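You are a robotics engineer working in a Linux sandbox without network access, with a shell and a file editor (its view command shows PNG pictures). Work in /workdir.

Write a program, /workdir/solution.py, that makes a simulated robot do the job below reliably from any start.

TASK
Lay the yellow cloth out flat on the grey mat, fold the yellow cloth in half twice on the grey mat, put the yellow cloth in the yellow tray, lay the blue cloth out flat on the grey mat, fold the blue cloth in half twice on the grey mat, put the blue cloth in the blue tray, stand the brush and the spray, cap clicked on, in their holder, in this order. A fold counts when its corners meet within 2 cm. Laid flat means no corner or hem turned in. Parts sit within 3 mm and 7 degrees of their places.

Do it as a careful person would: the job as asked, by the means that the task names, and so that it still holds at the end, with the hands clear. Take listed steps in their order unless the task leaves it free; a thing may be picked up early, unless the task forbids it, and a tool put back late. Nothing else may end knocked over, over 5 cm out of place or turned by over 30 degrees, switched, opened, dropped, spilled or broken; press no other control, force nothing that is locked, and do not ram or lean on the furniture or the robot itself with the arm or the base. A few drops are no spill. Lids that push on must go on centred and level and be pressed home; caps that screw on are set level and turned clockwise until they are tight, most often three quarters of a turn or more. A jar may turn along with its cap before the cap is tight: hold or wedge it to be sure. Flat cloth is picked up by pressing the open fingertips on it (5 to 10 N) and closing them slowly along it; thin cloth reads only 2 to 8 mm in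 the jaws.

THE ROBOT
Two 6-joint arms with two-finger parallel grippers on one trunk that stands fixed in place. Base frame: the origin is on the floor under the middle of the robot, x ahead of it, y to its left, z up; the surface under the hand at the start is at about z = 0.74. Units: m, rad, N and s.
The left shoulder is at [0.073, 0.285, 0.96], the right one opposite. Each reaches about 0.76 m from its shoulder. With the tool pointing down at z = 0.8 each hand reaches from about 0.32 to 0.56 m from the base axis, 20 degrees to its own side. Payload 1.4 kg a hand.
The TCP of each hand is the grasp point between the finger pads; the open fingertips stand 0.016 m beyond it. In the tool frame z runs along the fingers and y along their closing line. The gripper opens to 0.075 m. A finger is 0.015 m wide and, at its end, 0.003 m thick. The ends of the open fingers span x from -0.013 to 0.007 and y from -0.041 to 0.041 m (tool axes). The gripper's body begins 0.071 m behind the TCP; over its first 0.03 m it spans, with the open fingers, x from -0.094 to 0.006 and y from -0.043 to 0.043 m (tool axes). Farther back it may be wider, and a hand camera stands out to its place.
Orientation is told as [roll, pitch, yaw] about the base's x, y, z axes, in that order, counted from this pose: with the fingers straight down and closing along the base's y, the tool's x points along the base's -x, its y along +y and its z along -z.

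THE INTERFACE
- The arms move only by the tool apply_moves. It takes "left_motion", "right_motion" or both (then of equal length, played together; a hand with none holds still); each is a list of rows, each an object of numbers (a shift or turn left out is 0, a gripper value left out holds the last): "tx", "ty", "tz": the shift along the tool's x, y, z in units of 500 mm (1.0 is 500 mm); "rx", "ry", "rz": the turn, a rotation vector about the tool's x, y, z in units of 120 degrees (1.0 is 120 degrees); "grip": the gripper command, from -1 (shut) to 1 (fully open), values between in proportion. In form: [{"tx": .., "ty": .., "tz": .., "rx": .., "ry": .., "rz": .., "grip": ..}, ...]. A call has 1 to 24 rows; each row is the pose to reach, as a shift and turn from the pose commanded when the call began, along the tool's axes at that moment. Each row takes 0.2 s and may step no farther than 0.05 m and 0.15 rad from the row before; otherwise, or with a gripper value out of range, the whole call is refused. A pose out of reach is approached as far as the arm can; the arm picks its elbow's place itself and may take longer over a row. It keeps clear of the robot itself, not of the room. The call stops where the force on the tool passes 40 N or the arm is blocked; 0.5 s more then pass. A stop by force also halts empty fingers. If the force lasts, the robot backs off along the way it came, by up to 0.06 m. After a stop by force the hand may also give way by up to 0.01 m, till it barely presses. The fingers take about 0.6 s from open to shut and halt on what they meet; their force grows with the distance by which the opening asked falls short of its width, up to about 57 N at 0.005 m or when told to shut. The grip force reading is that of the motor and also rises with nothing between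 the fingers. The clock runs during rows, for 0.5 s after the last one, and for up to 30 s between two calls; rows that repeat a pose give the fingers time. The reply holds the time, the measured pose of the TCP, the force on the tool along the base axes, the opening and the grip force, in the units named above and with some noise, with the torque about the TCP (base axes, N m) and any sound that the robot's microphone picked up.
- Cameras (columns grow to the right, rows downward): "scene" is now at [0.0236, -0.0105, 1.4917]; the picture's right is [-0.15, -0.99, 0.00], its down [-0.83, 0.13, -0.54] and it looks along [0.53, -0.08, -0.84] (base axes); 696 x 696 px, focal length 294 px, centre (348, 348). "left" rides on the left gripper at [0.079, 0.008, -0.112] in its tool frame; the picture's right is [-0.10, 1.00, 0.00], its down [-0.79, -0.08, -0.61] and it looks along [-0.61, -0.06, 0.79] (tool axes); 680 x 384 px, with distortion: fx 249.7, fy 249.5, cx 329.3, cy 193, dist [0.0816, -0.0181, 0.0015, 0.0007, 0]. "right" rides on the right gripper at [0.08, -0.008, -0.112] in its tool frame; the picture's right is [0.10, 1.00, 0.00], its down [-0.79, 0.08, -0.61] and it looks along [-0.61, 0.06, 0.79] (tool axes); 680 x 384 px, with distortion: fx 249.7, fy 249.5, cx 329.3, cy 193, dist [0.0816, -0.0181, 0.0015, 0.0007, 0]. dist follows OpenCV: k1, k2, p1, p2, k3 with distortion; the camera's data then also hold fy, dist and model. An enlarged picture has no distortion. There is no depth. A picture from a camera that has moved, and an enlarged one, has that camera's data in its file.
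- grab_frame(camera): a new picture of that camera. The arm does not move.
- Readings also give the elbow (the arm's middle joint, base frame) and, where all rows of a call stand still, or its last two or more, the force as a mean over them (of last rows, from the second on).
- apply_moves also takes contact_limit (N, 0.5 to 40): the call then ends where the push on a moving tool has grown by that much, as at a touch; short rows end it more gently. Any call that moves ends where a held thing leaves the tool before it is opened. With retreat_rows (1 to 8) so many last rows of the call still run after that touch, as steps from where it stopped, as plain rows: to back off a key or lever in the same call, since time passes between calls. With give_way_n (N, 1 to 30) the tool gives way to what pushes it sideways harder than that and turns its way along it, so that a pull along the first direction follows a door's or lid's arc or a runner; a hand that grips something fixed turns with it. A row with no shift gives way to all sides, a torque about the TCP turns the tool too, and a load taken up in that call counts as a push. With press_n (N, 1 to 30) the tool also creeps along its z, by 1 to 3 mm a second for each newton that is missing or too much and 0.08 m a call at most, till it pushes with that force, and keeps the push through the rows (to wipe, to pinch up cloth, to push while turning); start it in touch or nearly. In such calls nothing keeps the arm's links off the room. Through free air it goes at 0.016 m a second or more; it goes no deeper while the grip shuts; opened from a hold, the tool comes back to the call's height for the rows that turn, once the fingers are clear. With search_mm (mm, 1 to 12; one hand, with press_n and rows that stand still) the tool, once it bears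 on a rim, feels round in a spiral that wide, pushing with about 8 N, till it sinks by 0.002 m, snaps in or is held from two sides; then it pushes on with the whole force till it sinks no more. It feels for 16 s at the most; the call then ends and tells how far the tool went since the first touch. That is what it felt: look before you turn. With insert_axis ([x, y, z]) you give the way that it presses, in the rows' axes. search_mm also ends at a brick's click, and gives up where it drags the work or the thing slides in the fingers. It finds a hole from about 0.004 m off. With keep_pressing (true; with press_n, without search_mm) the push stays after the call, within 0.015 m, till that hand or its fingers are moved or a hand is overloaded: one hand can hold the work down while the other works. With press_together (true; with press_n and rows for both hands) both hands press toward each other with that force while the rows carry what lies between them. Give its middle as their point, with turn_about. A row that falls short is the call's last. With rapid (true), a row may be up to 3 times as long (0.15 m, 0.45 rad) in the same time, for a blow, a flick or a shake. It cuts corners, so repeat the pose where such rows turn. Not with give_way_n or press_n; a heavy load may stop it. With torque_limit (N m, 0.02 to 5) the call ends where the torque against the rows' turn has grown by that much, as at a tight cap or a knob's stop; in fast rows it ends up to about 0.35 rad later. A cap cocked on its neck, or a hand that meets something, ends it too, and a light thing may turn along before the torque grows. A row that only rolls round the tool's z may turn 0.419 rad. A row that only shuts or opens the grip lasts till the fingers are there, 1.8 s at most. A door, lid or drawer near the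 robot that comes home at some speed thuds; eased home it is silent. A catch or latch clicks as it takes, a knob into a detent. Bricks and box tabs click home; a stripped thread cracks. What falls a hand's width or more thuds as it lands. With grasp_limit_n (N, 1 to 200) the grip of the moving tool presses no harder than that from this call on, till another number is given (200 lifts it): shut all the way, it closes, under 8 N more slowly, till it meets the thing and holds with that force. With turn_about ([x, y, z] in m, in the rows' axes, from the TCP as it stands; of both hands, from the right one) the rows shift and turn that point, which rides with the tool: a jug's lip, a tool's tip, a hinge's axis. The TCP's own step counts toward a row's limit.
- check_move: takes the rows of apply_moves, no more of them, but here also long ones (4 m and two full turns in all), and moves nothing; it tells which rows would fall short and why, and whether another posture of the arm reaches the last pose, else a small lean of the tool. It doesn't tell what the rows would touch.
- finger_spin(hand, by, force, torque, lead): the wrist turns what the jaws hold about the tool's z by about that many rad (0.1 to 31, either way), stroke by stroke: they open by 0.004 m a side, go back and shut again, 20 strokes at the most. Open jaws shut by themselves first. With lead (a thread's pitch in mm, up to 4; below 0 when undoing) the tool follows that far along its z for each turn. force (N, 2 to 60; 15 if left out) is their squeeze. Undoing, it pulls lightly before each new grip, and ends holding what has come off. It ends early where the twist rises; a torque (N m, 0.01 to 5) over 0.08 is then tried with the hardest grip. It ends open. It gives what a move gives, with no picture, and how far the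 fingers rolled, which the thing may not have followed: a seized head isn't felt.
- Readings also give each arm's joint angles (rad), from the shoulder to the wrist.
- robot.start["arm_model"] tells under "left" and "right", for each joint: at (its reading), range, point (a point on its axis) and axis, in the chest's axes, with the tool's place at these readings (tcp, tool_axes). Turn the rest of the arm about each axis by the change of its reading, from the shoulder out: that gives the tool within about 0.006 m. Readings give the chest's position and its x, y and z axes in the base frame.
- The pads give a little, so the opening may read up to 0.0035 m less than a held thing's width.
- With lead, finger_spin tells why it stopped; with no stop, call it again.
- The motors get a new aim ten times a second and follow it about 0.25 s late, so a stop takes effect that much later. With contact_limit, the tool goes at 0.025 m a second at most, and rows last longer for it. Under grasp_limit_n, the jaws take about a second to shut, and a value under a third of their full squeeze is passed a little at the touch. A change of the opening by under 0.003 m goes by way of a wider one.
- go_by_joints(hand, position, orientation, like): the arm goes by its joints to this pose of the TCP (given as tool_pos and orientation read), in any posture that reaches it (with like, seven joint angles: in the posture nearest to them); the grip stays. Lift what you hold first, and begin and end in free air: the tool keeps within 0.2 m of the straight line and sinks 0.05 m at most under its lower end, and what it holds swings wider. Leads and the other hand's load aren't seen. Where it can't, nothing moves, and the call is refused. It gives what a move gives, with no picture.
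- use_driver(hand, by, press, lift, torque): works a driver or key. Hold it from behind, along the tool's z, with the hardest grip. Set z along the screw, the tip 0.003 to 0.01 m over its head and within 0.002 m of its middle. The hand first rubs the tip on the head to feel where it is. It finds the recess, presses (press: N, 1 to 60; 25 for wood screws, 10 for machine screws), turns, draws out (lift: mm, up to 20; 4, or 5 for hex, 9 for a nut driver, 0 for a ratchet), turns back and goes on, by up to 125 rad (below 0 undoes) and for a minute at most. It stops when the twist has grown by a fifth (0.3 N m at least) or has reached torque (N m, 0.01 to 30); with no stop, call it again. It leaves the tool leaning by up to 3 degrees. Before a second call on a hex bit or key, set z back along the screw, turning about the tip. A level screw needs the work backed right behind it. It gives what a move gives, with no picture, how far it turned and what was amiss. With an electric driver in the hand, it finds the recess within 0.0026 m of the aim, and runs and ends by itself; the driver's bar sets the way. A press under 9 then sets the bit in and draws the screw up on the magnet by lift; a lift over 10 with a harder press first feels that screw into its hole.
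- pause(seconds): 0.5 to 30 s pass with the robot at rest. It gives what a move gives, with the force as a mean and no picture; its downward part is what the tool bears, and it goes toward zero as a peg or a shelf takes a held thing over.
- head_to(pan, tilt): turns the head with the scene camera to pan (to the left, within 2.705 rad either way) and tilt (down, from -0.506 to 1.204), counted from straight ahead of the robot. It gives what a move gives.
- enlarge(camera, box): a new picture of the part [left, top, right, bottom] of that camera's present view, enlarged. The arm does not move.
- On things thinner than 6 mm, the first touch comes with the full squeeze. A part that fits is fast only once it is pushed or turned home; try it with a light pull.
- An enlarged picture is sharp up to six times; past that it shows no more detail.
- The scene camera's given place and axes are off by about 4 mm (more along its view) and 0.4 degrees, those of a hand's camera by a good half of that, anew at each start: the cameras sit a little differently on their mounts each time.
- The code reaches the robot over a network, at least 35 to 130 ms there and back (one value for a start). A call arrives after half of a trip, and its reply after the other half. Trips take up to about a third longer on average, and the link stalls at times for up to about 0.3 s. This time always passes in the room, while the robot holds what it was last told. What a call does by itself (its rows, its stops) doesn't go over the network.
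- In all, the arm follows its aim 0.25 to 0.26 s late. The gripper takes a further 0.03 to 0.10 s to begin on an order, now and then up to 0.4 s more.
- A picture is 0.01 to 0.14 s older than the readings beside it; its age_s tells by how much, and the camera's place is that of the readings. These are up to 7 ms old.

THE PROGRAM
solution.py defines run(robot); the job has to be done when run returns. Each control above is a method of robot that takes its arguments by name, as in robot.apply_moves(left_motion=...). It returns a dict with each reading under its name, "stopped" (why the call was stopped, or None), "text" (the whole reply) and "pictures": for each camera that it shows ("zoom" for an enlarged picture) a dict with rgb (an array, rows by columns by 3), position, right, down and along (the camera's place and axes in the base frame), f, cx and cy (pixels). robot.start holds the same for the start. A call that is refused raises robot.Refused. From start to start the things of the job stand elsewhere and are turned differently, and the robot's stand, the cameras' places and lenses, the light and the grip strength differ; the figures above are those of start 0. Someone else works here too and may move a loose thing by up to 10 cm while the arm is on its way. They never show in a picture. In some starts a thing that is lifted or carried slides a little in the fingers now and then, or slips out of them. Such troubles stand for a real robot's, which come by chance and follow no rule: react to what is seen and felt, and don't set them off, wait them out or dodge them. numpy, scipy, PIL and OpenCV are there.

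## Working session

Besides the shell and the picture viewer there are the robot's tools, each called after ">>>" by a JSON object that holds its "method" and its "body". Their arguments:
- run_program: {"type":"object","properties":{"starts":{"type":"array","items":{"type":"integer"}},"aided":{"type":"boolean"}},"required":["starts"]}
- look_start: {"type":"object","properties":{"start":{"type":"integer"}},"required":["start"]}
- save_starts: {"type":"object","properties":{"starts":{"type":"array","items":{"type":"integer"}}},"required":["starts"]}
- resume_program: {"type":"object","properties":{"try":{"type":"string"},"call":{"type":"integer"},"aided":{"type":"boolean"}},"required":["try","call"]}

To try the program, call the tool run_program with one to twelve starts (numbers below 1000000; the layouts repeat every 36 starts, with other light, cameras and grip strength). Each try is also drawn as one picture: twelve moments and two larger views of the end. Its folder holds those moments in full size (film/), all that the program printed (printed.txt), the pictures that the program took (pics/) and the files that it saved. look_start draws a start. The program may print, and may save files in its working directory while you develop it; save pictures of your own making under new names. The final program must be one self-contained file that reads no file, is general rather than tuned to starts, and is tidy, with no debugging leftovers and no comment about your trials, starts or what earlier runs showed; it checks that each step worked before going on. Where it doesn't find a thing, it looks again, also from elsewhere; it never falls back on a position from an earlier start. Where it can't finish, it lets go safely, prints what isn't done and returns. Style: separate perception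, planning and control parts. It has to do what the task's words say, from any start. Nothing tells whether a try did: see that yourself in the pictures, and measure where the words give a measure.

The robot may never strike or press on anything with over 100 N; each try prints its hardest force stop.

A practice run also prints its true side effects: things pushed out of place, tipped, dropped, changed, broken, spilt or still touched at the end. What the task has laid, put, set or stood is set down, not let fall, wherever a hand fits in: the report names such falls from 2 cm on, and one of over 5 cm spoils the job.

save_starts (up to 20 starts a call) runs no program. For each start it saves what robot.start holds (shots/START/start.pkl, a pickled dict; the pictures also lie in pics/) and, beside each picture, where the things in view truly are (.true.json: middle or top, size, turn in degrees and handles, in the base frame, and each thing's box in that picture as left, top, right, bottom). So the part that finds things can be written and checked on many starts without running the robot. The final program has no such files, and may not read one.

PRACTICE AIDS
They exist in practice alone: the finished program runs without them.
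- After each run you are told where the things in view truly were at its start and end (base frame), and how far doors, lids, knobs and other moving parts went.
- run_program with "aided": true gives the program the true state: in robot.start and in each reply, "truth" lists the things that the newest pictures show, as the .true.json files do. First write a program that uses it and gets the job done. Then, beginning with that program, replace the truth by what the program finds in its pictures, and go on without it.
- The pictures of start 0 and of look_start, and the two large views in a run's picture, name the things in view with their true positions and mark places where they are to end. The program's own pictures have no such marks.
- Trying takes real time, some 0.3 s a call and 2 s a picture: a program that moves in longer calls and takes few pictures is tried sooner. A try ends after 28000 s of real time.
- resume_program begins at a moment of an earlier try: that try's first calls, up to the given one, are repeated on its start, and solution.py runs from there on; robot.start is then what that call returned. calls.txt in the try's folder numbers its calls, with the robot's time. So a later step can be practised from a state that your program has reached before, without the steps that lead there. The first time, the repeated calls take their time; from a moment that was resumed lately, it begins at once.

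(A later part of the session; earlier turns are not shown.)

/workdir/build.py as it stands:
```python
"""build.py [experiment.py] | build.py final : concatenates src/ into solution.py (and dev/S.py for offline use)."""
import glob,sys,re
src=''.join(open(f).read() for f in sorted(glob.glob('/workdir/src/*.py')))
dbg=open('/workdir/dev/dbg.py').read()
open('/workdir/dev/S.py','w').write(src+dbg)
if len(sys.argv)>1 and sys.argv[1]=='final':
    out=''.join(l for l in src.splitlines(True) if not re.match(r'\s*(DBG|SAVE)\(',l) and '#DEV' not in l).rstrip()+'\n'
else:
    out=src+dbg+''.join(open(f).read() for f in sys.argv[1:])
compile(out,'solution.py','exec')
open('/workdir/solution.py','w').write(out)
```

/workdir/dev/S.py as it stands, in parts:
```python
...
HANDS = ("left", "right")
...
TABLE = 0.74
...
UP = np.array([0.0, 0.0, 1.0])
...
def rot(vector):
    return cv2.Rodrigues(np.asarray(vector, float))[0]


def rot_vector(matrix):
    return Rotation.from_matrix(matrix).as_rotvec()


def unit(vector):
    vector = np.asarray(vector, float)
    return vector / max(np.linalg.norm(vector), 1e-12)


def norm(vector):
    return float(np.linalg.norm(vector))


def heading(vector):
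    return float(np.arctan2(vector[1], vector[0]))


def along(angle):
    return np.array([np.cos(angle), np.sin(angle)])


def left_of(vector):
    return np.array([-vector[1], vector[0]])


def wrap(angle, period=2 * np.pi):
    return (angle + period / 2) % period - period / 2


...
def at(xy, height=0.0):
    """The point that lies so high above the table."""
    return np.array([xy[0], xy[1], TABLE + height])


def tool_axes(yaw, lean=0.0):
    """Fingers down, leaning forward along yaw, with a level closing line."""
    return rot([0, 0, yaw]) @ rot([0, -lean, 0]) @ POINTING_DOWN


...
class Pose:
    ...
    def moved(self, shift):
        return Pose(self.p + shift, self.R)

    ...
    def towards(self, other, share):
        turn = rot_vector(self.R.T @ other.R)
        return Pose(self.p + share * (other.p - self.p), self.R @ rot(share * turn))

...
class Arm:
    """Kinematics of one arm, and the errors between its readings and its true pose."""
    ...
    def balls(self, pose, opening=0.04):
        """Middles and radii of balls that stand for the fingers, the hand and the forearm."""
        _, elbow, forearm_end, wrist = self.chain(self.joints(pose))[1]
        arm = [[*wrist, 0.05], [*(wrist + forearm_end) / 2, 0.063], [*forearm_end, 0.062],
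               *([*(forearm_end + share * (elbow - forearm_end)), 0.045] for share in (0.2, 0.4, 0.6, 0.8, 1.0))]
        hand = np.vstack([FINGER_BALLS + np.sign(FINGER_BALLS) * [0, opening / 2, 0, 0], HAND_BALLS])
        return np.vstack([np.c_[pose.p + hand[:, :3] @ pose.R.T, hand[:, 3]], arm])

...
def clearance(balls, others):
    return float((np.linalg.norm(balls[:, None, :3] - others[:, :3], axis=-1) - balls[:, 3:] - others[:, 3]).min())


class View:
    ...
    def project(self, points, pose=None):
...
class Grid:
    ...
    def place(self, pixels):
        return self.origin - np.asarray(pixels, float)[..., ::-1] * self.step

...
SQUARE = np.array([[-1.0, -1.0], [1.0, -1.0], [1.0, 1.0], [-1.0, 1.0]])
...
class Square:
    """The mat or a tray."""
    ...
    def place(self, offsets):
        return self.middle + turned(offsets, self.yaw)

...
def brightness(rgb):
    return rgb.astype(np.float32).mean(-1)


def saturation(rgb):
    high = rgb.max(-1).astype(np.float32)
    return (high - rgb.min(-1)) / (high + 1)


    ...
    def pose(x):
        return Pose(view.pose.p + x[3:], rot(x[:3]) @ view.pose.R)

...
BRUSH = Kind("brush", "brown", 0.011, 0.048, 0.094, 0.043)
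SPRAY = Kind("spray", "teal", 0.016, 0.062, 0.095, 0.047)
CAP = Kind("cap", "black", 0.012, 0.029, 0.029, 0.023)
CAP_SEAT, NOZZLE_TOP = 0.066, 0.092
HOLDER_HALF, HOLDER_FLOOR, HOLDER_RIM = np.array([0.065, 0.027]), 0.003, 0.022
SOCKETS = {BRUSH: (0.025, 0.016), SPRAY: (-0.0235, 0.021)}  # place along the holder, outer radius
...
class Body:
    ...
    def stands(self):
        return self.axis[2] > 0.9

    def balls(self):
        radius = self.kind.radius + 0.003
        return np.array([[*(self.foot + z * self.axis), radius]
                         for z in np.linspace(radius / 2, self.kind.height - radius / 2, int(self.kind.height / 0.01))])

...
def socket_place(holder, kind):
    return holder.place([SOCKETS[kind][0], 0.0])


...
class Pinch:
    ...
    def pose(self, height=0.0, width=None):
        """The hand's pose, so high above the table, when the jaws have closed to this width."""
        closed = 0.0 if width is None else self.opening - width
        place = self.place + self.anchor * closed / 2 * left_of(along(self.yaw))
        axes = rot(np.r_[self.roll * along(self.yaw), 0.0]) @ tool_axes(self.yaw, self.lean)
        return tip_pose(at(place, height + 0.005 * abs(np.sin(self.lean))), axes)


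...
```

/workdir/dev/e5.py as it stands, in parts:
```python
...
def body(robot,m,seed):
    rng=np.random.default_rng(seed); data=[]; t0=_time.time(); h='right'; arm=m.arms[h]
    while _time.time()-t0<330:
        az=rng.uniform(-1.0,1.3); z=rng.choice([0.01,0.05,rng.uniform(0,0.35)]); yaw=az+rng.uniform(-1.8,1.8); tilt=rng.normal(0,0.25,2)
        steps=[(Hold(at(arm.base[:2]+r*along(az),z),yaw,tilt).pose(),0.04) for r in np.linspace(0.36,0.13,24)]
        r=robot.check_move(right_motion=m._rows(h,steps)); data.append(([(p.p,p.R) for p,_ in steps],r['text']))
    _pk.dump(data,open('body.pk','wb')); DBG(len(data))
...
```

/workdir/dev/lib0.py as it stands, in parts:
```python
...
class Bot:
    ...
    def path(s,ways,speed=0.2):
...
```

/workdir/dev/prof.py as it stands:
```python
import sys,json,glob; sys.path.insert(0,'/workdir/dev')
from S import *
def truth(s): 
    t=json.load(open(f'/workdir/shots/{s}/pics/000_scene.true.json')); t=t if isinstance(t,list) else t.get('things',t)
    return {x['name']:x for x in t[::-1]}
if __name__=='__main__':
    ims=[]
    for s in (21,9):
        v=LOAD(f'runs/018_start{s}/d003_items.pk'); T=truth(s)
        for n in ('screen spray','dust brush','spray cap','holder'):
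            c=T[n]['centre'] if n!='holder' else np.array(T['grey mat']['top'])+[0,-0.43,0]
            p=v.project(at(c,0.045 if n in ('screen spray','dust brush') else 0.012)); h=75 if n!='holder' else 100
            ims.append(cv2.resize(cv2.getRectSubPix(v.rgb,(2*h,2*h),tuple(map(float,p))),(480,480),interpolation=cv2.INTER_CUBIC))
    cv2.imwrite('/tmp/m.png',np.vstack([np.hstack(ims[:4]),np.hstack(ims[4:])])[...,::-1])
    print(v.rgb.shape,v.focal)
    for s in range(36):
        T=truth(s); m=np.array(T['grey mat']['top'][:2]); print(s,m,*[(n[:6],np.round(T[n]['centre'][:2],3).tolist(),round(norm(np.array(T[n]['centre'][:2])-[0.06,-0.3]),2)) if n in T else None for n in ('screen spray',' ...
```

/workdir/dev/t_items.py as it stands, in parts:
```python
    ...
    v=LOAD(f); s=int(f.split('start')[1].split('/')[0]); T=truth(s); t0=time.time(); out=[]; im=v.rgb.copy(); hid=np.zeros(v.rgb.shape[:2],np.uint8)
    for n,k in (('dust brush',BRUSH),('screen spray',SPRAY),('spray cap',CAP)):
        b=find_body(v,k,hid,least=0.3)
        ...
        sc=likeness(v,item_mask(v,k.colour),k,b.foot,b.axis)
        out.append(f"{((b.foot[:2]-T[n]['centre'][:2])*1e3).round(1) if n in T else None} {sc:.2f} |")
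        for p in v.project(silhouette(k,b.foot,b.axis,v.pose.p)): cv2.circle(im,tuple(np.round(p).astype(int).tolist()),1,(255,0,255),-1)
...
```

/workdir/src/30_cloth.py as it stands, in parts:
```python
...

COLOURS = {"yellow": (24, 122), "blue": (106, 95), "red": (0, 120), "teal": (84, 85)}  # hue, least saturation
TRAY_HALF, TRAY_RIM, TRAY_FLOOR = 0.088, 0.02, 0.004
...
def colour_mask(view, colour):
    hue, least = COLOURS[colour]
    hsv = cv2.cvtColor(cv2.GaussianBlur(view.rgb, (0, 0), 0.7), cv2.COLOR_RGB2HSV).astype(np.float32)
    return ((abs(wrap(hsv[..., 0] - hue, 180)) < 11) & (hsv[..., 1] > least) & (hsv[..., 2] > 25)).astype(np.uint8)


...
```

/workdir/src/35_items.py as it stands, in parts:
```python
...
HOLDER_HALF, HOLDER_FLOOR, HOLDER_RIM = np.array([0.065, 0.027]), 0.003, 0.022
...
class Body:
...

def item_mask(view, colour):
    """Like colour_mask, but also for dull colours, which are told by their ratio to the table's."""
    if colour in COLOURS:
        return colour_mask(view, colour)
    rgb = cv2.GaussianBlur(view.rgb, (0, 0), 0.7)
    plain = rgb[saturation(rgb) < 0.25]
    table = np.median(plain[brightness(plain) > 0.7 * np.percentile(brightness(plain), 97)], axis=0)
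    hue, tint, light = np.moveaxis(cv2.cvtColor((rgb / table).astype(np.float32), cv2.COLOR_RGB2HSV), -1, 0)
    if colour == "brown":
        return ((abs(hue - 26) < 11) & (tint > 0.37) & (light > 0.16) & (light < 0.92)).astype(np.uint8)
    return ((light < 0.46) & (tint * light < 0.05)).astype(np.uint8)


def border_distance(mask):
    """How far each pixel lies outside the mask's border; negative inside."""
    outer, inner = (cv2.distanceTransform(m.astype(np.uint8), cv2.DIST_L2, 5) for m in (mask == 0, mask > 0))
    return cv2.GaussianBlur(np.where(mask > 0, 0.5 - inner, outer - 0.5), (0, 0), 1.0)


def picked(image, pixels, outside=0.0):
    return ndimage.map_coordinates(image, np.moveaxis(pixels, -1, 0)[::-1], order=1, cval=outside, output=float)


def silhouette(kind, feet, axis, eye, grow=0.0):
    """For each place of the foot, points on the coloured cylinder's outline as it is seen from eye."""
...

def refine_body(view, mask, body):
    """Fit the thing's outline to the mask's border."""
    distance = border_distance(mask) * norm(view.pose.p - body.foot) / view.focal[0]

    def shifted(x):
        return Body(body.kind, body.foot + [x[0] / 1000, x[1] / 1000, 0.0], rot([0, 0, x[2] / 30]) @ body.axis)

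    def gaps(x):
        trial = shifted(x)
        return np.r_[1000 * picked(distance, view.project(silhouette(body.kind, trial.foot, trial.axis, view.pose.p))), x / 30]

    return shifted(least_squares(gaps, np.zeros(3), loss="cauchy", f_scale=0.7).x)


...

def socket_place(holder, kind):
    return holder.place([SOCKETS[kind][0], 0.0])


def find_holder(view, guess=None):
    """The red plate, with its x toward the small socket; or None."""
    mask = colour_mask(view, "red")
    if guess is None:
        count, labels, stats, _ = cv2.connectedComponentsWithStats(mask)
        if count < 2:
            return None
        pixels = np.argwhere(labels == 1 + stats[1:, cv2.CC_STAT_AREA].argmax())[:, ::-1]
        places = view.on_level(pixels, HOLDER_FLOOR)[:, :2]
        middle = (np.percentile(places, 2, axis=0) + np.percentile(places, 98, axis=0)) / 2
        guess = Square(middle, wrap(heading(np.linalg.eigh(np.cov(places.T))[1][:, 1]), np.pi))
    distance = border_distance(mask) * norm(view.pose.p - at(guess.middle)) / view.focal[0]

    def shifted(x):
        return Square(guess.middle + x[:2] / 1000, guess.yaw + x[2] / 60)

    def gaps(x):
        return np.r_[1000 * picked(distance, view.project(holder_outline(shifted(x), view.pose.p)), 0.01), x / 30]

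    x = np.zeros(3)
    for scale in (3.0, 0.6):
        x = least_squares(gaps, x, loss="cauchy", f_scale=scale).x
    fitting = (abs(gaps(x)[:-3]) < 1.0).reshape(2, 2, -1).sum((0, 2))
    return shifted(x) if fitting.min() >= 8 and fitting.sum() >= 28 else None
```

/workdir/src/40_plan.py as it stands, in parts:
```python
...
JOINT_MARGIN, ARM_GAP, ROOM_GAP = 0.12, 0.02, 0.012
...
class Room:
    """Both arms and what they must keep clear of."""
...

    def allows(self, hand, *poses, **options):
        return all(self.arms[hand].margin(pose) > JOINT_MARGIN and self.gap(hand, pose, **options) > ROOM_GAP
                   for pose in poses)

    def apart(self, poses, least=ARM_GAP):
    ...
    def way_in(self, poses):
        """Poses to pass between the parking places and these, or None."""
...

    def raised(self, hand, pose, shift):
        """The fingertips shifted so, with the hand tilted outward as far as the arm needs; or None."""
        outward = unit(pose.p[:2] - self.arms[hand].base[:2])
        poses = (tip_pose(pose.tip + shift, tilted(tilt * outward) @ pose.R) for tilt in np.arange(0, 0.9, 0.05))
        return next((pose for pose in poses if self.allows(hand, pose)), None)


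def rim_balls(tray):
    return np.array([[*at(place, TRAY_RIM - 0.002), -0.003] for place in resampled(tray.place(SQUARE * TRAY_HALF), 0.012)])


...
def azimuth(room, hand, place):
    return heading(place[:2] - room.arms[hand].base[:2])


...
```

View /tmp/m.png

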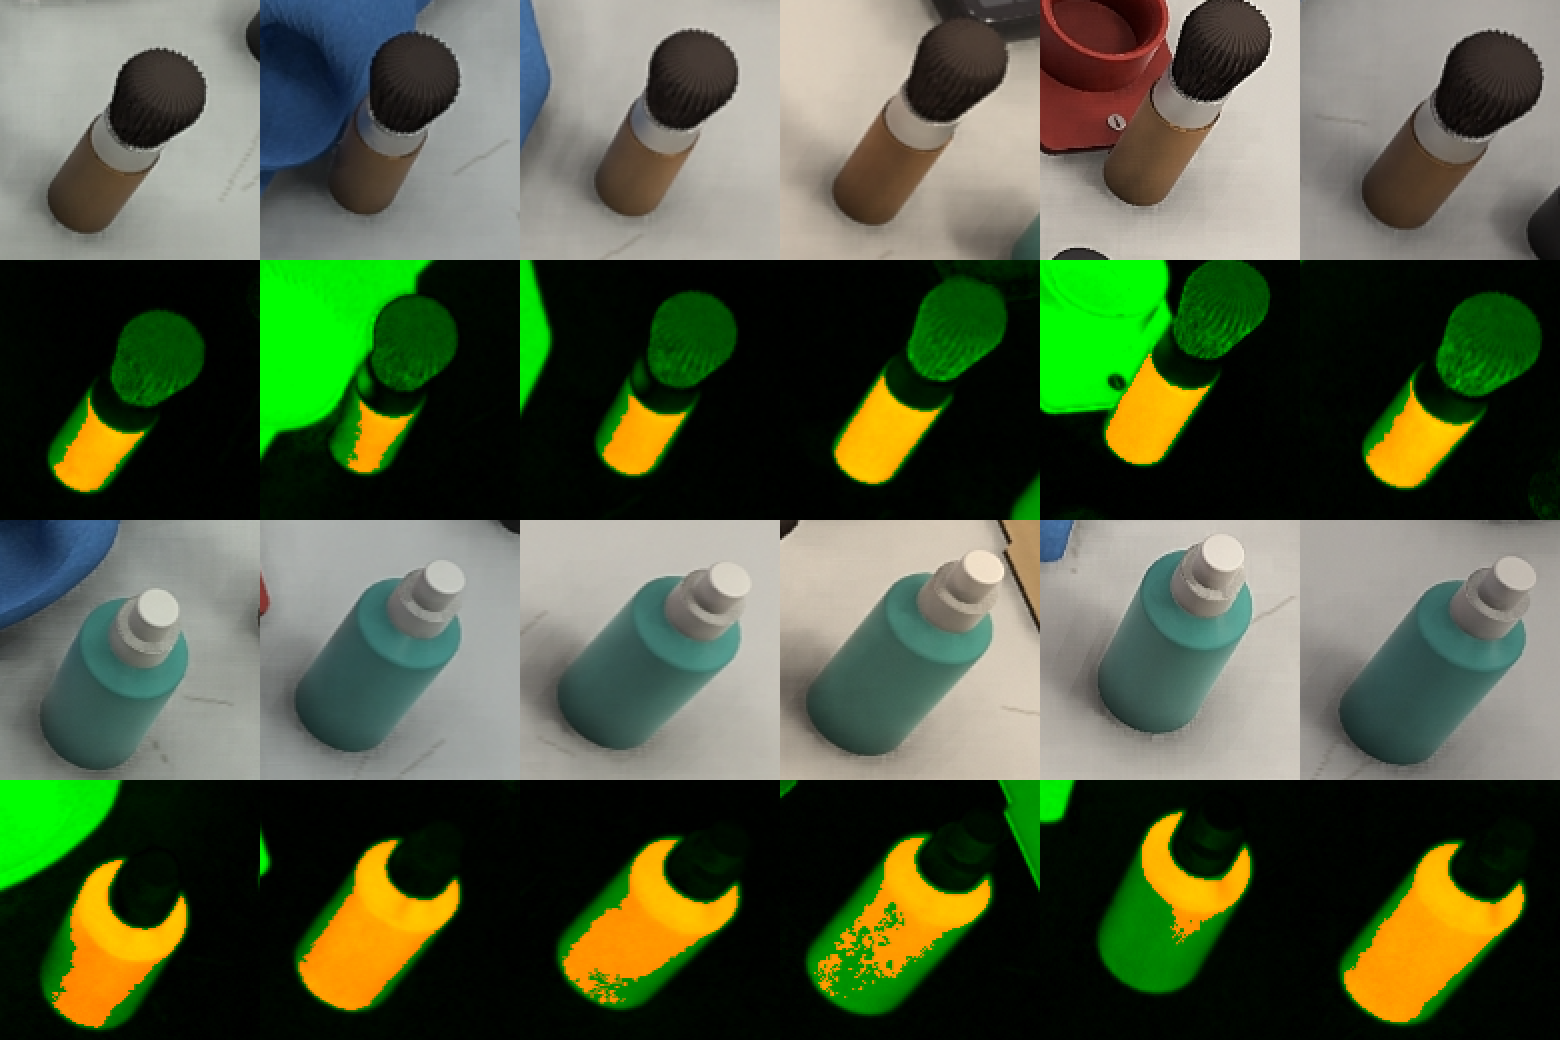

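```bash
cd /workdir && python3 - <<'E'
s=open('src/35_items.py').read()
a=s.index('def item_mask'); b=s.index('def picked')
s=s[:a]+'''def item_mask(view, colour):
    """Where the picture has this colour, told by its ratio to the table's."""
    rgb = cv2.GaussianBlur(view.rgb, (0, 0), 0.7)
    plain = rgb[::3, ::3][saturation(rgb[::3, ::3]) < 0.25]
    table = np.median(plain[brightness(plain) >= 0.7 * np.percentile(brightness(plain), 97)], axis=0)
    hue, tint, light = np.moveaxis(cv2.cvtColor((rgb / table).astype(np.float32), cv2.COLOR_RGB2HSV), -1, 0)
    return {"brown": (abs(hue - 28) < 13) & (tint > 0.2) & (light > 0.18) & (light < 0.85),
            "teal": (abs(hue - 174) < 18) & (tint > 0.16) & (light > 0.18),
            "red": (abs(wrap(hue - 2, 360)) < 13) & (tint > 0.35) & (light > 0.12),
            "black": (light < 0.46) & (tint * light < 0.05)}[colour].astype(np.uint8)


'''+s[b:]
a=s.index('def refine_body'); b=s.index('def socket_place')
s=s[:a]+'''def fit_outline(view, mask, outline, reaches):
    """Change three numbers till outline(numbers, grow) runs along the edges that bound the mask.

    Returns the numbers, and which points of the outline have found such an edge.
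    """
    light, x = np.log(cv2.GaussianBlur(view.rgb, (0, 0), 1.0).astype(np.float32) + 12), np.zeros(3)
    for reach in reaches:
        pixels = np.array([view.project(outline(x, grow)) for grow in np.linspace(-reach, reach, 31)])
        bounds = (picked(mask, pixels[0]) > 0.5) & (picked(mask, pixels[-1], 1.0) < 0.5)
        step = np.linalg.norm([np.gradient(picked(light[..., k], pixels), axis=0) for k in range(3)], axis=0)
        step *= ndimage.maximum_filter1d(abs(np.gradient(picked(mask, pixels), axis=0)), 11, axis=0) > 0
        weight = np.clip(step - 0.6 * step.max(0), 0, None)[..., None] + 1e-12
        edges, across = (weight * pixels).sum(0) / weight.sum(0), pixels[-1] - pixels[0]
        across *= 2000 * reach / (across ** 2).sum(1, keepdims=True)

        def gaps(x):
            return np.r_[((view.project(outline(x, 0.0)) - edges) * across).sum(1) * bounds, x / 20]

        x = least_squares(gaps, x, loss="cauchy", f_scale=250 * reach).x
    return x, bounds & (abs(gaps(x)[:-3]) < 0.8)


def refine_body(view, mask, body):
    def shifted(x):
        return Body(body.kind, body.foot + [x[0] / 1000, x[1] / 1000, 0.0], rot([0, 0, x[2] / 30]) @ body.axis)

    def outline(x, grow):
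        return silhouette(body.kind, shifted(x).foot, shifted(x).axis, view.pose.p, grow)

    return shifted(fit_outline(view, mask, outline, (0.004, 0.002))[0])


def holder_outline(holder, eye, grow=0.0):
    """Points on the plate's outline as it is seen from eye."""
    corners, points = holder.place(SQUARE * HOLDER_HALF), []
    for a, b in zip(corners, np.roll(corners, -1, 0)):
        edge = unit(b - a)
        height = 0.0 if left_of(edge) @ (eye[:2] - a) < 0 else HOLDER_FLOOR
        points += [at(a + way * edge - grow * left_of(edge), height) for way in np.linspace(0.007, norm(b - a) - 0.007, 20)]
    return np.array(points)


'''+s[b:]
a=s.index('    distance = border_distance(mask) * norm(view.pose.p - at(guess')
s=s[:a]+'''
    def shifted(x):
        return Square(guess.middle + x[:2] / 1000, guess.yaw + x[2] / 60)

    x, found = fit_outline(view, mask, lambda x, grow: holder_outline(shifted(x), view.pose.p, grow), reaches)
    return shifted(x) if found.reshape(2, 2, -1).sum((0, 2)).min() >= 6 and found.sum() >= 20 else None

'''
s=s.replace('''    mask = colour_mask(view, "red")
    if guess is None:''','''    mask, reaches = item_mask(view, "red"), (0.005, 0.002)
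    if guess is None:''').replace('''[1][:, 1]), np.pi))
''','''[1][:, 1]), np.pi))
        reaches = (0.018, 0.01) + reaches
''')
open('src/35_items.py','w').write(s)
s=open('src/30_cloth.py').read()
s=s.replace(', "red": (0, 120), "teal": (84, 85)}','}')
open('src/30_cloth.py','w').write(s)
s=open('dev/t_items.py').read()
s=s.replace("    for n,k in (('dust","    h=find_holder(v); m=np.array(T['grey mat']['top'][:2]); sh=h.middle-m-[0.018,-0.440] if h else 0\n    for n,k in (('dust").replace("(b.foot[:2]-T","(b.foot[:2]-sh-T")
open('dev/t_items.py','w').write(s)
E
python3 build.py && python3 dev/t_items.py
```

```text
0 [-1.  -1.3] 0.91 | [-1.1 -1.1] 1.00 | [-1.2 -0. ] 1.00 | (array([ 0.0291, -0.4385]), np.float64(-0.1)) 1.17
1 [-1.3 -0.3] 0.90 | [-2.  -0.7] 1.00 | [-1.1  0. ] 1.00 | (array([ 0.0212, -0.4344]), np.float64(-0.1)) 1.47
10 [-1.5 -0.2] 0.90 | [-1.8 -0.3] 1.00 | [-1.  -0.2] 1.00 | (array([ 0.0172, -0.4442]), np.float64(-0.0)) 1.32
15 [-1.8 -1.1] 0.90 | [-1.9 -0.6] 1.00 | [-1.6  0.2] 1.00 | (array([ 0.015 , -0.4523]), np.float64(-0.1)) 1.3
16 [-1.1 -0.5] 0.90 | [-1.2 -0.1] 1.00 | [-1.1 -0. ] 1.00 | (array([ 0.0191, -0.4463]), np.float64(-0.1)) 1.18
2 [-1.9 -0.7] 0.90 | [-1.1 -0.3] 1.00 | [-1.7  0.2] 1.00 | (array([ 0.0251, -0.4463]), np.float64(0.0)) 1.49
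21 [-1.6 -1. ] 0.86 | [-1.1 -1. ] 1.00 | [-0.9  0.2] 1.00 | (array([ 0.0252, -0.4384]), np.float64(-0.1)) 1.59
24 [-1.7 -0.6] 0.90 | [-1.3 -0.2] 1.00 | [-1.4  0.1] 1.00 | (array([ 0.0292, -0.4385]), np.float64(-0.2)) 1.49
31 [-1.4 -0.1] 0.90 | [-1.3 -0.8] 1.00 | [-1.   0.4] 1.00 | (array([ 0.0192, -0.4403]), np.float64(-0.0)) 1.53
34 [-1.6 -0.4] 0.90 | [-1.6 -0.7] 1.00 | [-1.6 -0.1] 1.00 | (array([ 0.027 , -0.4443]), np.float64(-0.0)) 1.52
4 [-1.9 -0.4] 0.90 | [-2.  -1.1] 1.00 | [-1.8  0.8] 1.00 | (array([ 0.0252, -0.4405]), np.float64(-0.2)) 1.53
5 [-1.7 -1.1] 0.90 | [-1.8 -0.9] 1.00 | [-2.7  1.9] 1.00 | (array([ 0.0191, -0.4385]), np.float64(-0.1)) 1.6
0 [-0.9 -1.5] 0.90 | [-1.1 -1. ] 1.00 | [-1.1 -0. ] 0.97 | (array([ 0.0217, -0.4391]), np.float64(-0.2)) 1.04
1 [-1.2 -0.4] 0.90 | [-1.9 -0.7] 0.98 | [-1.1  0. ] 1.00 | (array([ 0.0129, -0.4342]), np.float64(-0.1)) 1.04
11 [-0.9 -0.3] 0.57 | [-1.  -0.4] 1.00 | [-1.1 -0. ] 1.00 | (array([ 0.0184, -0.4383]), np.float64(-0.1)) 1.11
14 [-1.6 -0.6] 0.90 | [-1.6 -1.2] 1.00 | [-1.   0.3] 1.00 | (array([ 0.0152, -0.44  ]), np.float64(-0.2)) 1.45
21 [-1.5 -1. ] 0.85 | [-1.1 -1.1] 1.00 | [-0.7  0.1] 1.00 | (array([ 0.0185, -0.4417]), np.float64(-0.1)) 1.52
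24 [-1.7 -0.7] 0.90 | [-1.2 -0.3] 1.00 | [-1.3  0. ] 1.00 | (array([ 0.0162, -0.4451]), np.float64(-0.2)) 1.08
3 [-1.8 -1.2] 0.90 | [-1.1 -1.3] 1.00 | [-0.8  0.2] 1.00 | (array([ 0.019 , -0.4389]), np.float64(-0.1)) 1.28
31 [-1.4 -0.2] 0.90 | [-1.3 -0.8] 1.00 | [-1.   0.3] 1.00 | (array([ 0.0193, -0.4411]), np.float64(-0.0)) 1.13
34 [-1.6 -0.5] 0.90 | [-1.6 -0.7] 1.00 | [-1.5 -0.2] 1.00 | (array([ 0.0258, -0.444 ]), np.float64(-0.0)) 1.2
4 [-1.9 -0.5] 0.90 | [-1.9 -1.3] 1.00 | [-1.7  0.8] 1.00 | (array([ 0.0219, -0.437 ]), np.float64(-0.2)) 1.06
8 [-1.8 -0.8] 0.90 | [-1.6 -1. ] 1.00 | [-1.6 -0.1] 1.00 | (array([ 0.0163, -0.442 ]), np.float64(-0.1)) 1.37
9 [-2.  -1.2] 0.90 | [-1.8 -0.5] 1.00 | [-2.1 -1.1] 1.00 | (array([ 0.0236, -0.4402]), np.float64(-0.1)) 1.61
```

View /tmp/m.png

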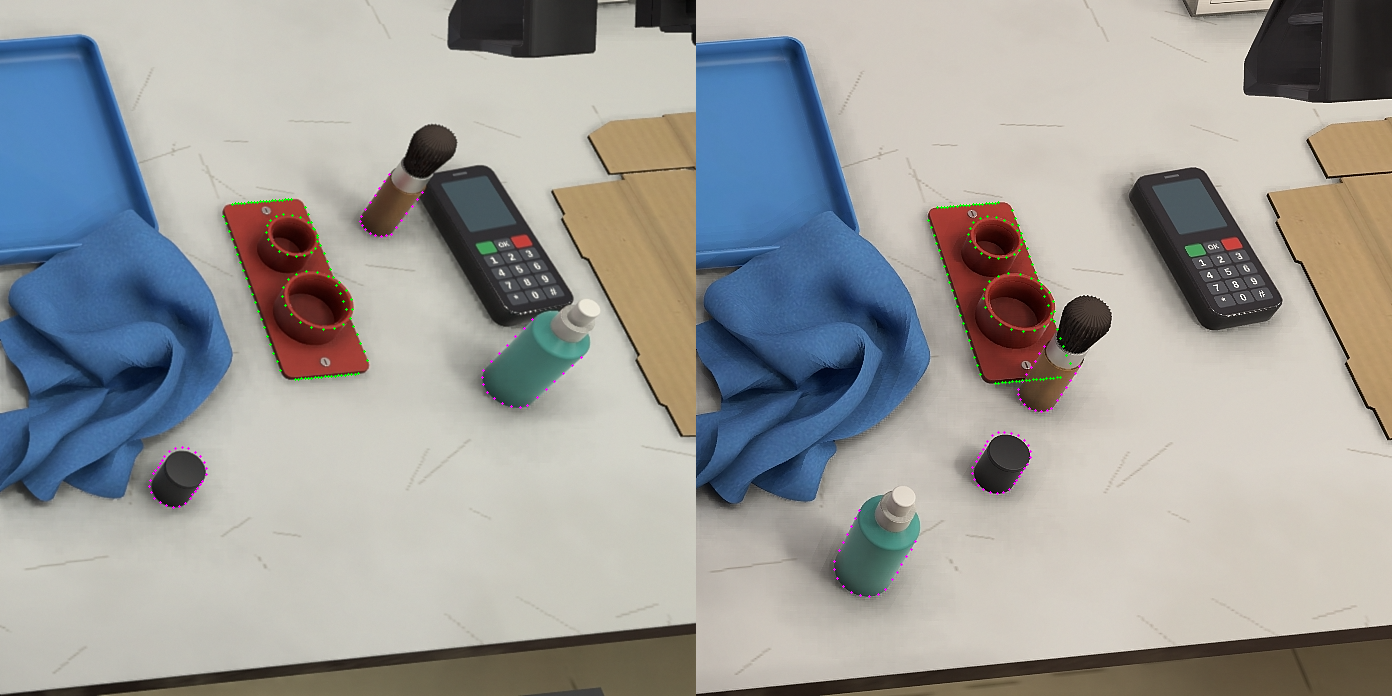

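```bash
cd /workdir && cat runs/0{18,19,20,21}_start*/log.txt | grep '   !' | sed -E 's/^ +! [0-9]+ //; s/[0-9]+(\.[0-9]+)?/N/g' | sort | uniq -c | sort -rn | cut -c1-330 | head -20; grep -h 'left the' runs/021_start*/texts.txt | head -2 | cut -c1-900; grep -h 'would meet' runs/021_start*/texts.txt | head -1 | cut -c1-900; grep -h -B3 -A3 'would meet' runs/021_start*/log.txt | cut -c1-220 | head -40
```

```text
     28 apply_moves stopped in row N (right hand): the held thing left the tool; the commanded pose is now the measured one []
     24 apply_moves stopped in row N (left hand): the held thing left the tool; the commanded pose is now the measured one []
     13 apply_moves left hand out of reach, approached as far as the arm can row N (row N: the arm is stretched; short by N m and N rad) []
      9 apply_moves left hand out of reach, approached as far as the arm can row N (row N: the arm would meet the other arm; short by N m and N rad) []
      7 apply_moves right hand out of reach, approached as far as the arm can row N (row N: the arm is stretched; short by N m and N rad) []
      5 apply_moves left hand out of reach, approached as far as the arm can row N (row N: the arm can't take that pose from this posture; short by N m and N rad) []
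      4 apply_moves stopped in row N (right hand): the force on the tool passed its limit at N N (the readings are from after the stop); the commanded pose is now the measured one []
      3 apply_moves stopped in row N (left hand): the force on the tool passed its limit at N N (the readings are from after the stop); the commanded pose is now the measured one []
      3 apply_moves stopped in row N (left hand): the arm was blocked (hand on something outside); the commanded pose is now the measured one []
      3 apply_moves right hand out of reach, approached as far as the arm can row N (row N: the arm would meet the other arm; short by N m and N rad) []
      2 apply_moves right hand out of reach, approached as far as the arm can row N (row N: the arm can't take that pose from this posture; short by N m and N rad) []
      2 apply_moves right hand out of reach, approached as far as the arm can row N (row N: joint N at its end (N is at the shoulder); short by N m and N rad) []
      1 apply_moves stopped in row N (left hand): the arm was blocked; the commanded pose is now the measured one []
      1 apply_moves stopped in row N (left hand): the arm was blocked (arm near the other arm); the commanded pose is now the measured one []
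      1 apply_moves right hand out of reach, approached as far as the arm can row N (row N: the arm would meet the robot's body; short by N m and N rad) []
      1 apply_moves right hand out of reach, approached as far as the arm can row N (row N: the arm would meet the other arm; short by N m and N rad) ['the left forearm leant on something, up to N N']
      1 apply_moves None ['the right forearm leant on something, up to N N']
#66 apply_moves rows=14 dt=1.8 time_s: 82.9 | left_tool_pos: [0.4307, 0.1413, 0.7833] | left_force: [0.5, 0.2, 1.3] | left_gripper_width: 0.002 | left_gripper_force: 3.7 | left_joint angles: [0.469, 0.682, 0.0, 1.707, 0.75, 1.466, -1.67] | right_tool_pos: [0.3062, -0.0587, 0.7826] | right_force: [1.1, -0.2, 1.8] | right_gripper_width: 0.0022 | right_gripper_force: 4.2 | right_joint angles: [0.778, 0.62, 0.0, 1.827, 0.644, 1.529, -0.187] | left joints allow a turn about the tool's z of: [0.349, -3.84] | right joints allow a turn about the tool's z of: [2.269, -1.92] | stopped in row 4 (left hand): the held thing left the tool; the commanded pose is now the measured one
#116 apply_moves rows=8 dt=7.2 time_s: 156.0 | left_tool_pos: [0.4141, 0.0938, 0.7598] | left_force: [0.5, -1.5, 0.9] | left_gripper_width: 0.003 | left_gripper_force: 4.9 | left_joint angles: [0.585, 0.785, 0.0, 1.628, 0.675, 1.473, -1.152] | right_tool_pos: [0.4114, -0.1406, 0.7583] | right_force: [1.1, 1.1, 0.7] | right_gripper_width: 0.0025 | right_gripper_force: 2.7 | right_joint angles: [0.482, 0.763, 0.0, 1.682, 0.709, 1.461, -1.152] | left joints allow a turn about the tool's z of: [0.873, -3.316] | right joints allow a turn about the tool's z of: [3.316, -0.873] | stopped in row 8 (right hand): the held thing left the tool; the commanded pose is now the measured one
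#92 apply_moves rows=14 dt=3.4 time_s: 119.3 | left_tool_pos: [0.2841, 0.1076, 0.9879] | left_force: [7.9, -0.7, 2.2] | left_gripper_width: 0.0024 | left_gripper_force: 4.5 | left_joint angles: [0.764, 0.131, 0.0, 1.641, 1.29, 1.485, -0.775] | right_tool_pos: [0.285, -0.1125, 0.9876] | right_force: [1.1, 2.1, 0.5] | right_gripper_width: 0.0023 | right_gripper_force: 51.2 | right_joint angles: [0.745, 0.185, 0.0, 1.581, 1.365, 1.473, -0.796] | right hand out of reach, approached as far as the arm can: row 13 (row 13: the arm would meet the other arm; short by 0.014 m and 0.0 rad) | left joints allow a turn about the tool's z of: [1.222, -0.175] | right joints allow a turn about the tool's z of: [2.967, -0.175] | the left forearm leant on something, up to 8 N
carry hang 0.02 0.022 4 {'left': ([0.468, 0.136], -89, 0.1), 'right': ([0.466, -0.087], 112, 0.1)}
 landed l [0.467 0.136] z=0.3 tilt=-0.3 w=43.7 g=0 F=[ 6. -4. 10.] | r [ 0.465 -0.087] z=1.1 tilt=0.0 w=43.5 g=0 F=[6. 4. 9.] t=113.5 #88 miss [[-1.8, 0.1], [-0.6, -0.2]]
 closed False l [0.468 0.136] z=0.3 tilt=-0.1 w=2.5 g=6 F=[-1. -0.  8.] | r [ 0.458 -0.091] z=0.7 tilt=1.6 w=2.4 g=52 F=[-0. -0. 11.] t=115.9 #89
   ! 92 apply_moves right hand out of reach, approached as far as the arm can row 13 (row 13: the arm would meet the other arm; short by 0.014 m and 0.0 rad) ['the left forearm leant on something, up to 8 N']
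 hung l [0.286 0.113] z=230.0 tilt=-0.9 w=2.4 g=4 F=[ 8. -1.  2.] | r [ 0.285 -0.104] z=231.5 tilt=1.3 w=2.3 g=51 F=[1. 2. 0.] t=119.3 #92
   ! 94 apply_moves None ['the right forearm leant on something, up to 9 N']
 swung l [0.278 0.11 ] z=232.1 tilt=-1.3 w=2.4 g=5 F=[ 2. -2.  2.] | r [ 0.292 -0.102] z=229.2 tilt=0.6 w=2.3 g=51 F=[3. 3. 1.] t=124.1 #94
--
   ! 132 apply_moves stopped in row 8 (right hand): the held thing left the tool; the commanded pose is now the measured one []
 closed True l [0.391 0.139] z=2.3 tilt=-0.2 w=4.2 g=0 F=[1. 1. 1.] | r [ 0.38  -0.081] z=1.3 tilt=-0.1 w=2.7 g=2 F=[ 1. -0.  0.] t=168.8 #133
 lifted l [0.393 0.139] z=126.3 tilt=-0.4 w=3.4 g=0 F=[-1. -0. -3.] | r [ 0.379 -0.083] z=126.5 tilt=0.6 w=2.7 g=1 F=[-0.  0. -2.] t=171.2 #136
   ! 140 apply_moves left hand out of reach, approached as far as the arm can row 2 (row 2: the arm would meet the other arm; short by 0.014 m and 0.07 rad) []
 carried l [0.374 0.116] z=130.6 tilt=-0.5 w=3.4 g=0 F=[ 2.  0. -1.] | r [ 0.399 -0.092] z=136.8 tilt=-0.2 w=2.7 g=2 F=[-7. -4. -2.] t=172.6 #140
fold1 area 264 len [246.  64. 242. 155.] cgap [ 4.  3.  1. 27.] hgap [18.  4. 20. 20.] [([0.47, 0.085], np.float32(0.89)), ([0.312, 0.081], np.float32(0.9)), ([0.446, -0.135], np.float32(0.58))] [#152 t=184.7 real=570]
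layers 0.075 8 4 0 right Pinch(place=array([ 0.3959, -0.1325]), yaw=1.8941278932235808, lean=np.float64(0.09999999999999987), opening=0.075, anchor=0.0, roll=0.0)
--
   ! 101 apply_moves stopped in row 8 (right hand): the held thing left the tool; the commanded pose is now the measured one []
 closed True l [0.517 0.18 ] z=1.9 tilt=0.3 w=3.4 g=0 F=[ 7. -3. -0.] | r [ 0.489 -0.045] z=1.2 tilt=0.2 w=2.5 g=2 F=[-7. -4.  1.] t=126.6 #102
 lifted l [0.517 0.181] z=123.6 tilt=-0.5 w=3.2 g=0 F=[ 8. -2. -0.] | r [ 0.488 -0.047] z=123.1 tilt=-3.9 w=2.5 g=2 F=[-5. -4. -3.] t=128.8 #105
   ! 109 apply_moves left hand out of reach, approached as far as the arm can row 10 (row 10: the arm would meet the other arm; short by 0.015 m and 0.087 rad) []
 carried l [ 0.411 -0.002] z=137.3 tilt=-6.5 w=3.2 g=0 F=[ 8. -6.  1.] | r [ 0.585 -0.084] z=136.3 tilt=-21.6 w=2.5 g=2 F=[7. 4. 1.] t=131.8 #109
fold1 area 300 len [205. 108. 252. 176.] cgap [16. 13.  7. 25.] hgap [ 8. 13. 17. 18.] [([0.596, 0.116], np.float32(0.95)), ([0.448, 0.044], np.float32(0.07)), ([0.639, -0.117], np.float32(0.2))] [#121 t=144.4 real=444]
layers 0.075 8 0 0 None None
--
plan time 1.2
pair [0.5933 0.0327] [ 0.3581 -0.0691] 0.07 0.1 0.25
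carry hang 0.02 0.022 4 {'left': ([0.596, -0.003], 4, 0.7), 'right': ([0.409, -0.071], 25, 0.4)}
   ! 207 apply_moves left hand out of reach, approached as far as the arm can row 11 (row 11: the arm would meet the other arm; short by 0.009 m and 0.0 rad) []
Traceback (most recent call last):
  File "solution.py", line 1425, in run
    try: go(robot)
```

```bash
cd /workdir && cat > src/47_itemplan.py <<'E'


# ----------------------------------------------------------------------------
# Planning: moving the brush, the spray and its cap
# ----------------------------------------------------------------------------

ITEM_HAND, ITEM_GAP, JAW_PLAY = "right", 0.004, 0.022


@dataclass
class Transfer:
    """How the hand takes a round thing and brings it upright over its place."""
    before: Pose
    grasp: Pose
    way: list
    after: np.ndarray  # the shift by which the hand leaves


def holder_balls(holder):
    return np.vstack([[[*at(socket_place(holder, kind) + radius * along(angle), HOLDER_RIM - 0.002), 0.001]
                       for angle in np.arange(0, 2 * np.pi, 0.5)] for kind, (_, radius) in SOCKETS.items()])


def in_hand(body, pose):
    """The thing in the tool's axes."""
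    return Body(body.kind, pose.R.T @ (body.foot - pose.p), pose.R.T @ body.axis)


def carried(held, pose):
    return Body(held.kind, pose.p + pose.R @ held.foot, pose.R @ held.axis)


def placing(held, foot, axes):
    """The pose, turned nearly like axes, at which the held thing stands upright with its foot there."""
    axes = rot(np.cross(axes @ held.axis, UP)) @ axes
    return Pose(foot - axes @ held.foot, axes)


def grasps(room, body):
    """Poses that take the thing across its axis, with their costs and the hand's lean once the thing stands."""
    middle = body.foot + body.kind.grip_height * body.axis
    if body.stands:
        bearing = azimuth(room, ITEM_HAND, middle)
        return [(0.1 * turn ** 2 + 2 * (lean - 0.3) ** 2, Pose(middle, tool_axes(bearing + turn, lean)), lean)
                for turn in np.arange(-1.8, 1.9, 0.3) for lean in np.arange(-0.3, 0.9, 0.1)]
    return [(abs(lean - 0.8), Pose(at(middle, 0.02), tool_axes(heading(way * body.axis), -way * lean)), way * (np.pi / 2 - lean))
            for way in (1, -1) for lean in np.arange(0.3, 1.2, 0.1)]


def tightness(room, kind, poses, ignore):
    """A cost for the hand's nearness to things and to its joints' ends at these poses; None if it cannot be there."""
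    margin = min(room.arms[ITEM_HAND].margin(pose) for pose in poses)
    if margin < 0.08:
        return None
    gap = min(room.gap(ITEM_HAND, pose, 2 * kind.radius + JAW_PLAY, ignore) for pose in poses)
    return None if gap < ITEM_GAP else 60 * max(0.0, 0.018 - gap) + 2 * max(0.0, 0.2 - margin)


def leaving(room, kind, pose, ignore):
    """The cheapest shift that takes the open fingers clear of the thing they are around, and its cost; or None."""
    options = []
    for share in (1.0, 0.5, 0.0):
        shift = unit(UP - share * (UP + pose.R[:, 2])) * (kind.height - kind.grip_height + 0.03)
        cost = tightness(room, kind, [pose, pose.moved(shift / 2), pose.moved(shift)], ignore)
        options += [] if cost is None else [(cost + 0.1 * (1 - share), shift)]
    return min(options, key=lambda option: option[0], default=None)


def carrying(room, held, grasp, above, ignore):
    """The lowest way from the grasp to the pose above the place that keeps hand and thing clear; or None."""
    others = np.vstack([balls for name, balls in room.things.items() if name != held.kind.name])
    for height in np.arange(0.035, 0.14, 0.02):
        rises = [max(0.0, TABLE + height - carried(held, pose).foot[2]) for pose in (grasp, above)]
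        ends = [room.raised(ITEM_HAND, pose, rise * UP, least=ITEM_GAP, ignore=ignore) for pose, rise in zip((grasp, above), rises)]
        if not all(ends):
            return None
        for bulge in (0.0, 0.04, 0.08):
            outward = np.r_[bulge * along(azimuth(room, ITEM_HAND, (grasp.p + above.p) / 2)), 0.0]
            way = [ends[0].towards(ends[1], share).moved(4 * share * (1 - share) * outward) for share in np.linspace(0, 1, 9)]
            if all(clearance(carried(held, pose).balls(), others) > 0.002 for pose in way[1:-1]) and \
                    room.allows(ITEM_HAND, *way[1:-1], least=0.008, opening=2 * held.kind.radius, ignore=ignore[:1]):
                return way[::2] + [above]
    return None


def plan_transfer(room, body, foot, entry, onto=()):
    """Take the thing and stand its foot at this point, coming straight down from entry above it; or None."""
    kind, ignore = body.kind, (body.kind.name, *onto)
    bearing, options = azimuth(room, ITEM_HAND, foot), []
    for cost, grasp, lean in grasps(room, body):
        before = leaving(room, kind, grasp, ignore[:1])
        options += [(cost + before[0], grasp, before[1], lean)] if before else []
    plans = []
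    for cost, grasp, before, lean in sorted(options, key=lambda option: option[0]):
        if len(plans) >= 4:
            break
        held, ends = in_hand(body, grasp), []
        for turn in np.arange(-1.8, 1.9, 0.3):
            end = placing(held, foot, tool_axes(bearing + turn, lean))
            after, above = leaving(room, kind, end, ignore), tightness(room, kind, [end.moved(entry * UP)], ignore)
            swing = norm(rot_vector(end.R @ grasp.R.T))
            ends += [(after[0] + above + 0.1 * turn ** 2 + 0.1 * swing, end, after[1])] if after and above is not None and swing < 2.8 else []
        for more, end, after in sorted(ends, key=lambda option: option[0])[:3]:
            way = carrying(room, held, grasp, end.moved(entry * UP), ignore)
            if way and all(room.way_in({ITEM_HAND: pose}) is not None for pose in (grasp.moved(before), end.moved(after))):
                plans.append((cost + more, Transfer(grasp.moved(before), grasp, way, after)))
                break
    return min(plans, key=lambda plan: plan[0])[1] if plans else None
E
python3 - <<'E'
s=open('/workdir/src/40_plan.py').read()
s=s.replace('''    def allows(self, hand, *poses, **options):
        return all(self.arms[hand].margin(pose) > JOINT_MARGIN and self.gap(hand, pose, **options) > ROOM_GAP
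                   for pose in poses)
''','''    def allows(self, hand, *poses, least=ROOM_GAP, **options):
        return all(self.arms[hand].margin(pose) > JOINT_MARGIN and self.gap(hand, pose, **options) > least
                   for pose in poses)
''').replace('''    def raised(self, hand, pose, shift):''','''    def raised(self, hand, pose, shift, **options):''').replace('''if self.allows(hand, pose)), None)''','''if self.allows(hand, pose, **options)), None)''')
open('/workdir/src/40_plan.py','w').write(s)
E
python3 build.py; cat > dev/t_plan_items.py <<'E'
import sys; sys.path.insert(0,'/workdir/dev')
from prof import *
import time
def yl(p): return (round(np.degrees(heading(p.R[:2,1])-np.pi/2)), round(float(np.arcsin(p.R[2,0]*-1)),1))
for s in range(36):
    T=truth(s); mat=Square(np.array(T['grey mat']['top'][:2]),0); room=Room({h:Arm(h) for h in HANDS},mat); holder=Square(mat.middle+[0.017,-0.4405],0)
    room.things['holder']=holder_balls(holder); room.things['blue']=rim_balls(Square(mat.middle+[0.14,-0.272],0))
    room.things['clutter']=np.array([[*at(mat.middle+[0.035+dx,-0.575+dy],0.008),0.008] for dx in np.arange(-0.05,0.051,0.01) for dy in (-0.017,0,0.017)])
    B={k:Body(k,at(T[n]['centre']),UP) for n,k in (('dust brush',BRUSH),('screen spray',SPRAY),('spray cap',CAP)) if n in T}
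    if len(B)<3: print(s,'missing'); continue
    for k,b in B.items(): room.things[k.name]=b.balls()
    out=[]; t0=time.time()
    for k,foot,entry,onto in ((BRUSH,at(socket_place(holder,BRUSH),HOLDER_FLOOR),0.033,()),(CAP,at(B[SPRAY].foot,CAP_SEAT),0.04,('spray',)),(SPRAY,at(socket_place(holder,SPRAY),HOLDER_FLOOR),0.033,())):
        p=plan_transfer(room,B[k],foot,entry,onto); out.append(p and (yl(p.grasp),yl(p.way[-1]),round((p.way[2].p[2]-p.grasp.p[2])*1e3)))
        room.things[k.name]=Body(k,foot,UP).balls()
        if k is CAP: del room.things['cap']
    print(s,*out,round(time.time()-t0,1))
E
python3 dev/t_plan_items.py
```

```text
0 ((-25, 0.3), (-35, 0.3), 35) ((-55, 0.3), (-55, 0.3), 91) ((-20, 0.3), (-2, 0.3), 35) 5.6
1 ((-53, 0.3), (-39, 0.3), 35) ((-16, 0.2), (-1, 0.2), 71) ((51, -0.0), (-5, -0.0), 35) 6.7
2 ((-16, 0.4), (-21, 0.4), 35) ((4, 0.3), (-5, 0.3), 101) ((-5, 0.3), (-4, 0.3), 35) 7.0
3 ((19, 0.2), (13, 0.2), 35) ((-8, 0.3), (-8, 0.3), 71) ((-8, 0.3), (-4, 0.3), 35) 7.1
4 ((-41, 0.4), (-37, 0.4), 35) ((-47, 0.5), (-41, 0.5), 70) ((-23, 0.3), (-4, 0.3), 35) 5.9
5 ((16, 0.3), (15, 0.3), 35) None ((-18, 0.1), (-5, 0.1), 35) 5.5
6 ((-5, 0.4), (-16, 0.4), 35) ((-32, 0.3), (-38, 0.3), 71) ((-55, 0.4), (-17, 0.4), 35) 6.1
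7 ((-34, 0.3), (-33, 0.3), 35) ((-8, 0.2), (-21, 0.2), 71) ((-55, 0.3), (-17, 0.3), 35) 6.7
8 ((44, 0.2), (25, 0.2), 35) ((-104, 0.4), (-58, 0.4), 115) ((-6, 0.3), (-11, 0.3), 35) 6.4
9 ((-47, 0.3), (-44, 0.3), 35) ((-22, 0.2), (-13, 0.2), 71) ((-48, 0.3), (-11, 0.3), 35) 6.7
10 ((10, 0.4), (20, 0.4), 35) ((-57, -0.0), (-20, -0.0), 81) ((14, 0.3), (3, 0.3), 35) 6.7
11 ((39, -0.1), (30, -0.1), 35) ((-53, 0.4), (-48, 0.4), 81) ((-14, 0.3), (-5, 0.3), 35) 6.2
12 ((-54, 0.2), (-45, 0.2), 35) ((-42, 0.3), (-45, 0.3), 81) ((-62, 0.3), (-12, 0.3), 35) 5.9
13 ((4, 0.4), (-3, 0.4), 35) ((-5, 0.3), (-15, 0.3), 71) ((-15, 0.3), (-4, 0.3), 35) 6.4
14 ((4, 0.3), (-4, 0.3), 35) ((-64, 0.3), (-60, 0.3), 81) ((-26, 0.3), (-6, 0.3), 35) 6.6
15 ((10, 0.3), (20, 0.3), 35) ((61, 0.4), (46, 0.4), 115) ((12, 0.3), (3, 0.3), 35) 6.3
16 ((-13, 0.5), (-4, 0.5), 35) ((57, 0.4), (36, 0.4), 71) ((2, 0.2), (-4, 0.2), 35) 5.1
17 ((-12, 0.3), (-4, 0.3), 35) ((37, 0.3), (33, 0.3), 71) ((-2, 0.3), (-4, 0.3), 35) 6.4
18 ((40, -0.1), (41, -0.1), 35) None ((-41, 0.3), (-12, 0.3), 35) 6.0
19 ((-41, 0.4), (-10, 0.4), 35) ((35, 0.4), (13, 0.4), 71) ((-22, 0.3), (-11, 0.3), 35) 6.9
20 ((-18, 0.3), (-11, 0.3), 35) ((-39, 0.2), (-52, 0.2), 71) ((34, -0.0), (5, -0.0), 35) 6.2
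21 ((44, 0.2), (30, 0.2), 35) ((40, -0.3), (11, -0.3), 81) ((-58, 0.1), (-5, 0.1), 35) 5.9
22 ((-50, -0.0), (-52, -0.0), 35) ((-78, 0.5), (-73, 0.5), 70) ((-5, 0.3), (-2, 0.3), 35) 6.7
23 ((-23, 0.4), (-14, 0.4), 35) ((-14, 0.3), (-14, 0.3), 71) ((-14, 0.3), (-16, 0.3), 35) 6.7
24 ((-68, 0.3), (-14, 0.3), 35) ((-8, 0.2), (-6, 0.2), 71) ((-23, 0.3), (-16, 0.3), 35) 6.5
25 ((26, 0.4), (20, 0.4), 35) ((-25, 0.3), (-16, 0.3), 101) ((-16, 0.3), (-16, 0.3), 35) 7.0
26 ((-38, 0.3), (-27, 0.3), 35) ((-90, 0.4), (-49, 0.4), 101) ((-14, 0.3), (-11, 0.3), 35) 6.8
27 ((-5, 0.3), (-3, 0.3), 75) ((-4, 0.3), (-9, 0.3), 115) ((60, 0.3), (13, 0.3), 35) 6.6
28 ((-54, -0.0), (-21, -0.0), 35) ((53, 0.2), (35, 0.2), 71) ((52, 0.3), (12, 0.3), 35) 6.3
29 ((-29, 0.3), (-33, 0.3), 35) ((-36, 0.3), (-31, 0.3), 71) ((-14, 0.3), (-17, 0.3), 35) 6.4
30 ((-66, 0.4), (-35, 0.4), 35) ((-82, 0.3), (-73, 0.3), 101) ((-21, 0.3), (-2, 0.3), 35) 7.1
31 ((26, 0.2), (20, 0.2), 115) ((-3, 0.3), (-1, 0.3), 71) ((-1, 0.3), (3, 0.3), 35) 6.6
32 ((-17, 0.3), (-17, 0.3), 35) ((-43, -0.2), (-38, -0.2), 71) ((13, 0.2), (-2, 0.2), 35) 6.2
33 ((-17, 0.4), (-14, 0.4), 35) ((-57, 0.3), (-52, 0.3), 71) ((-18, 0.3), (-16, 0.3), 35) 5.4
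34 ((-13, 0.4), (-10, 0.4), 35) ((-25, 0.2), (-24, 0.2), 71) ((45, 0.3), (6, 0.3), 35) 6.5
35 ((40, -0.3), (65, -0.3), 35) None ((-43, 0.3), (-5, 0.3), 35) 5.5
```

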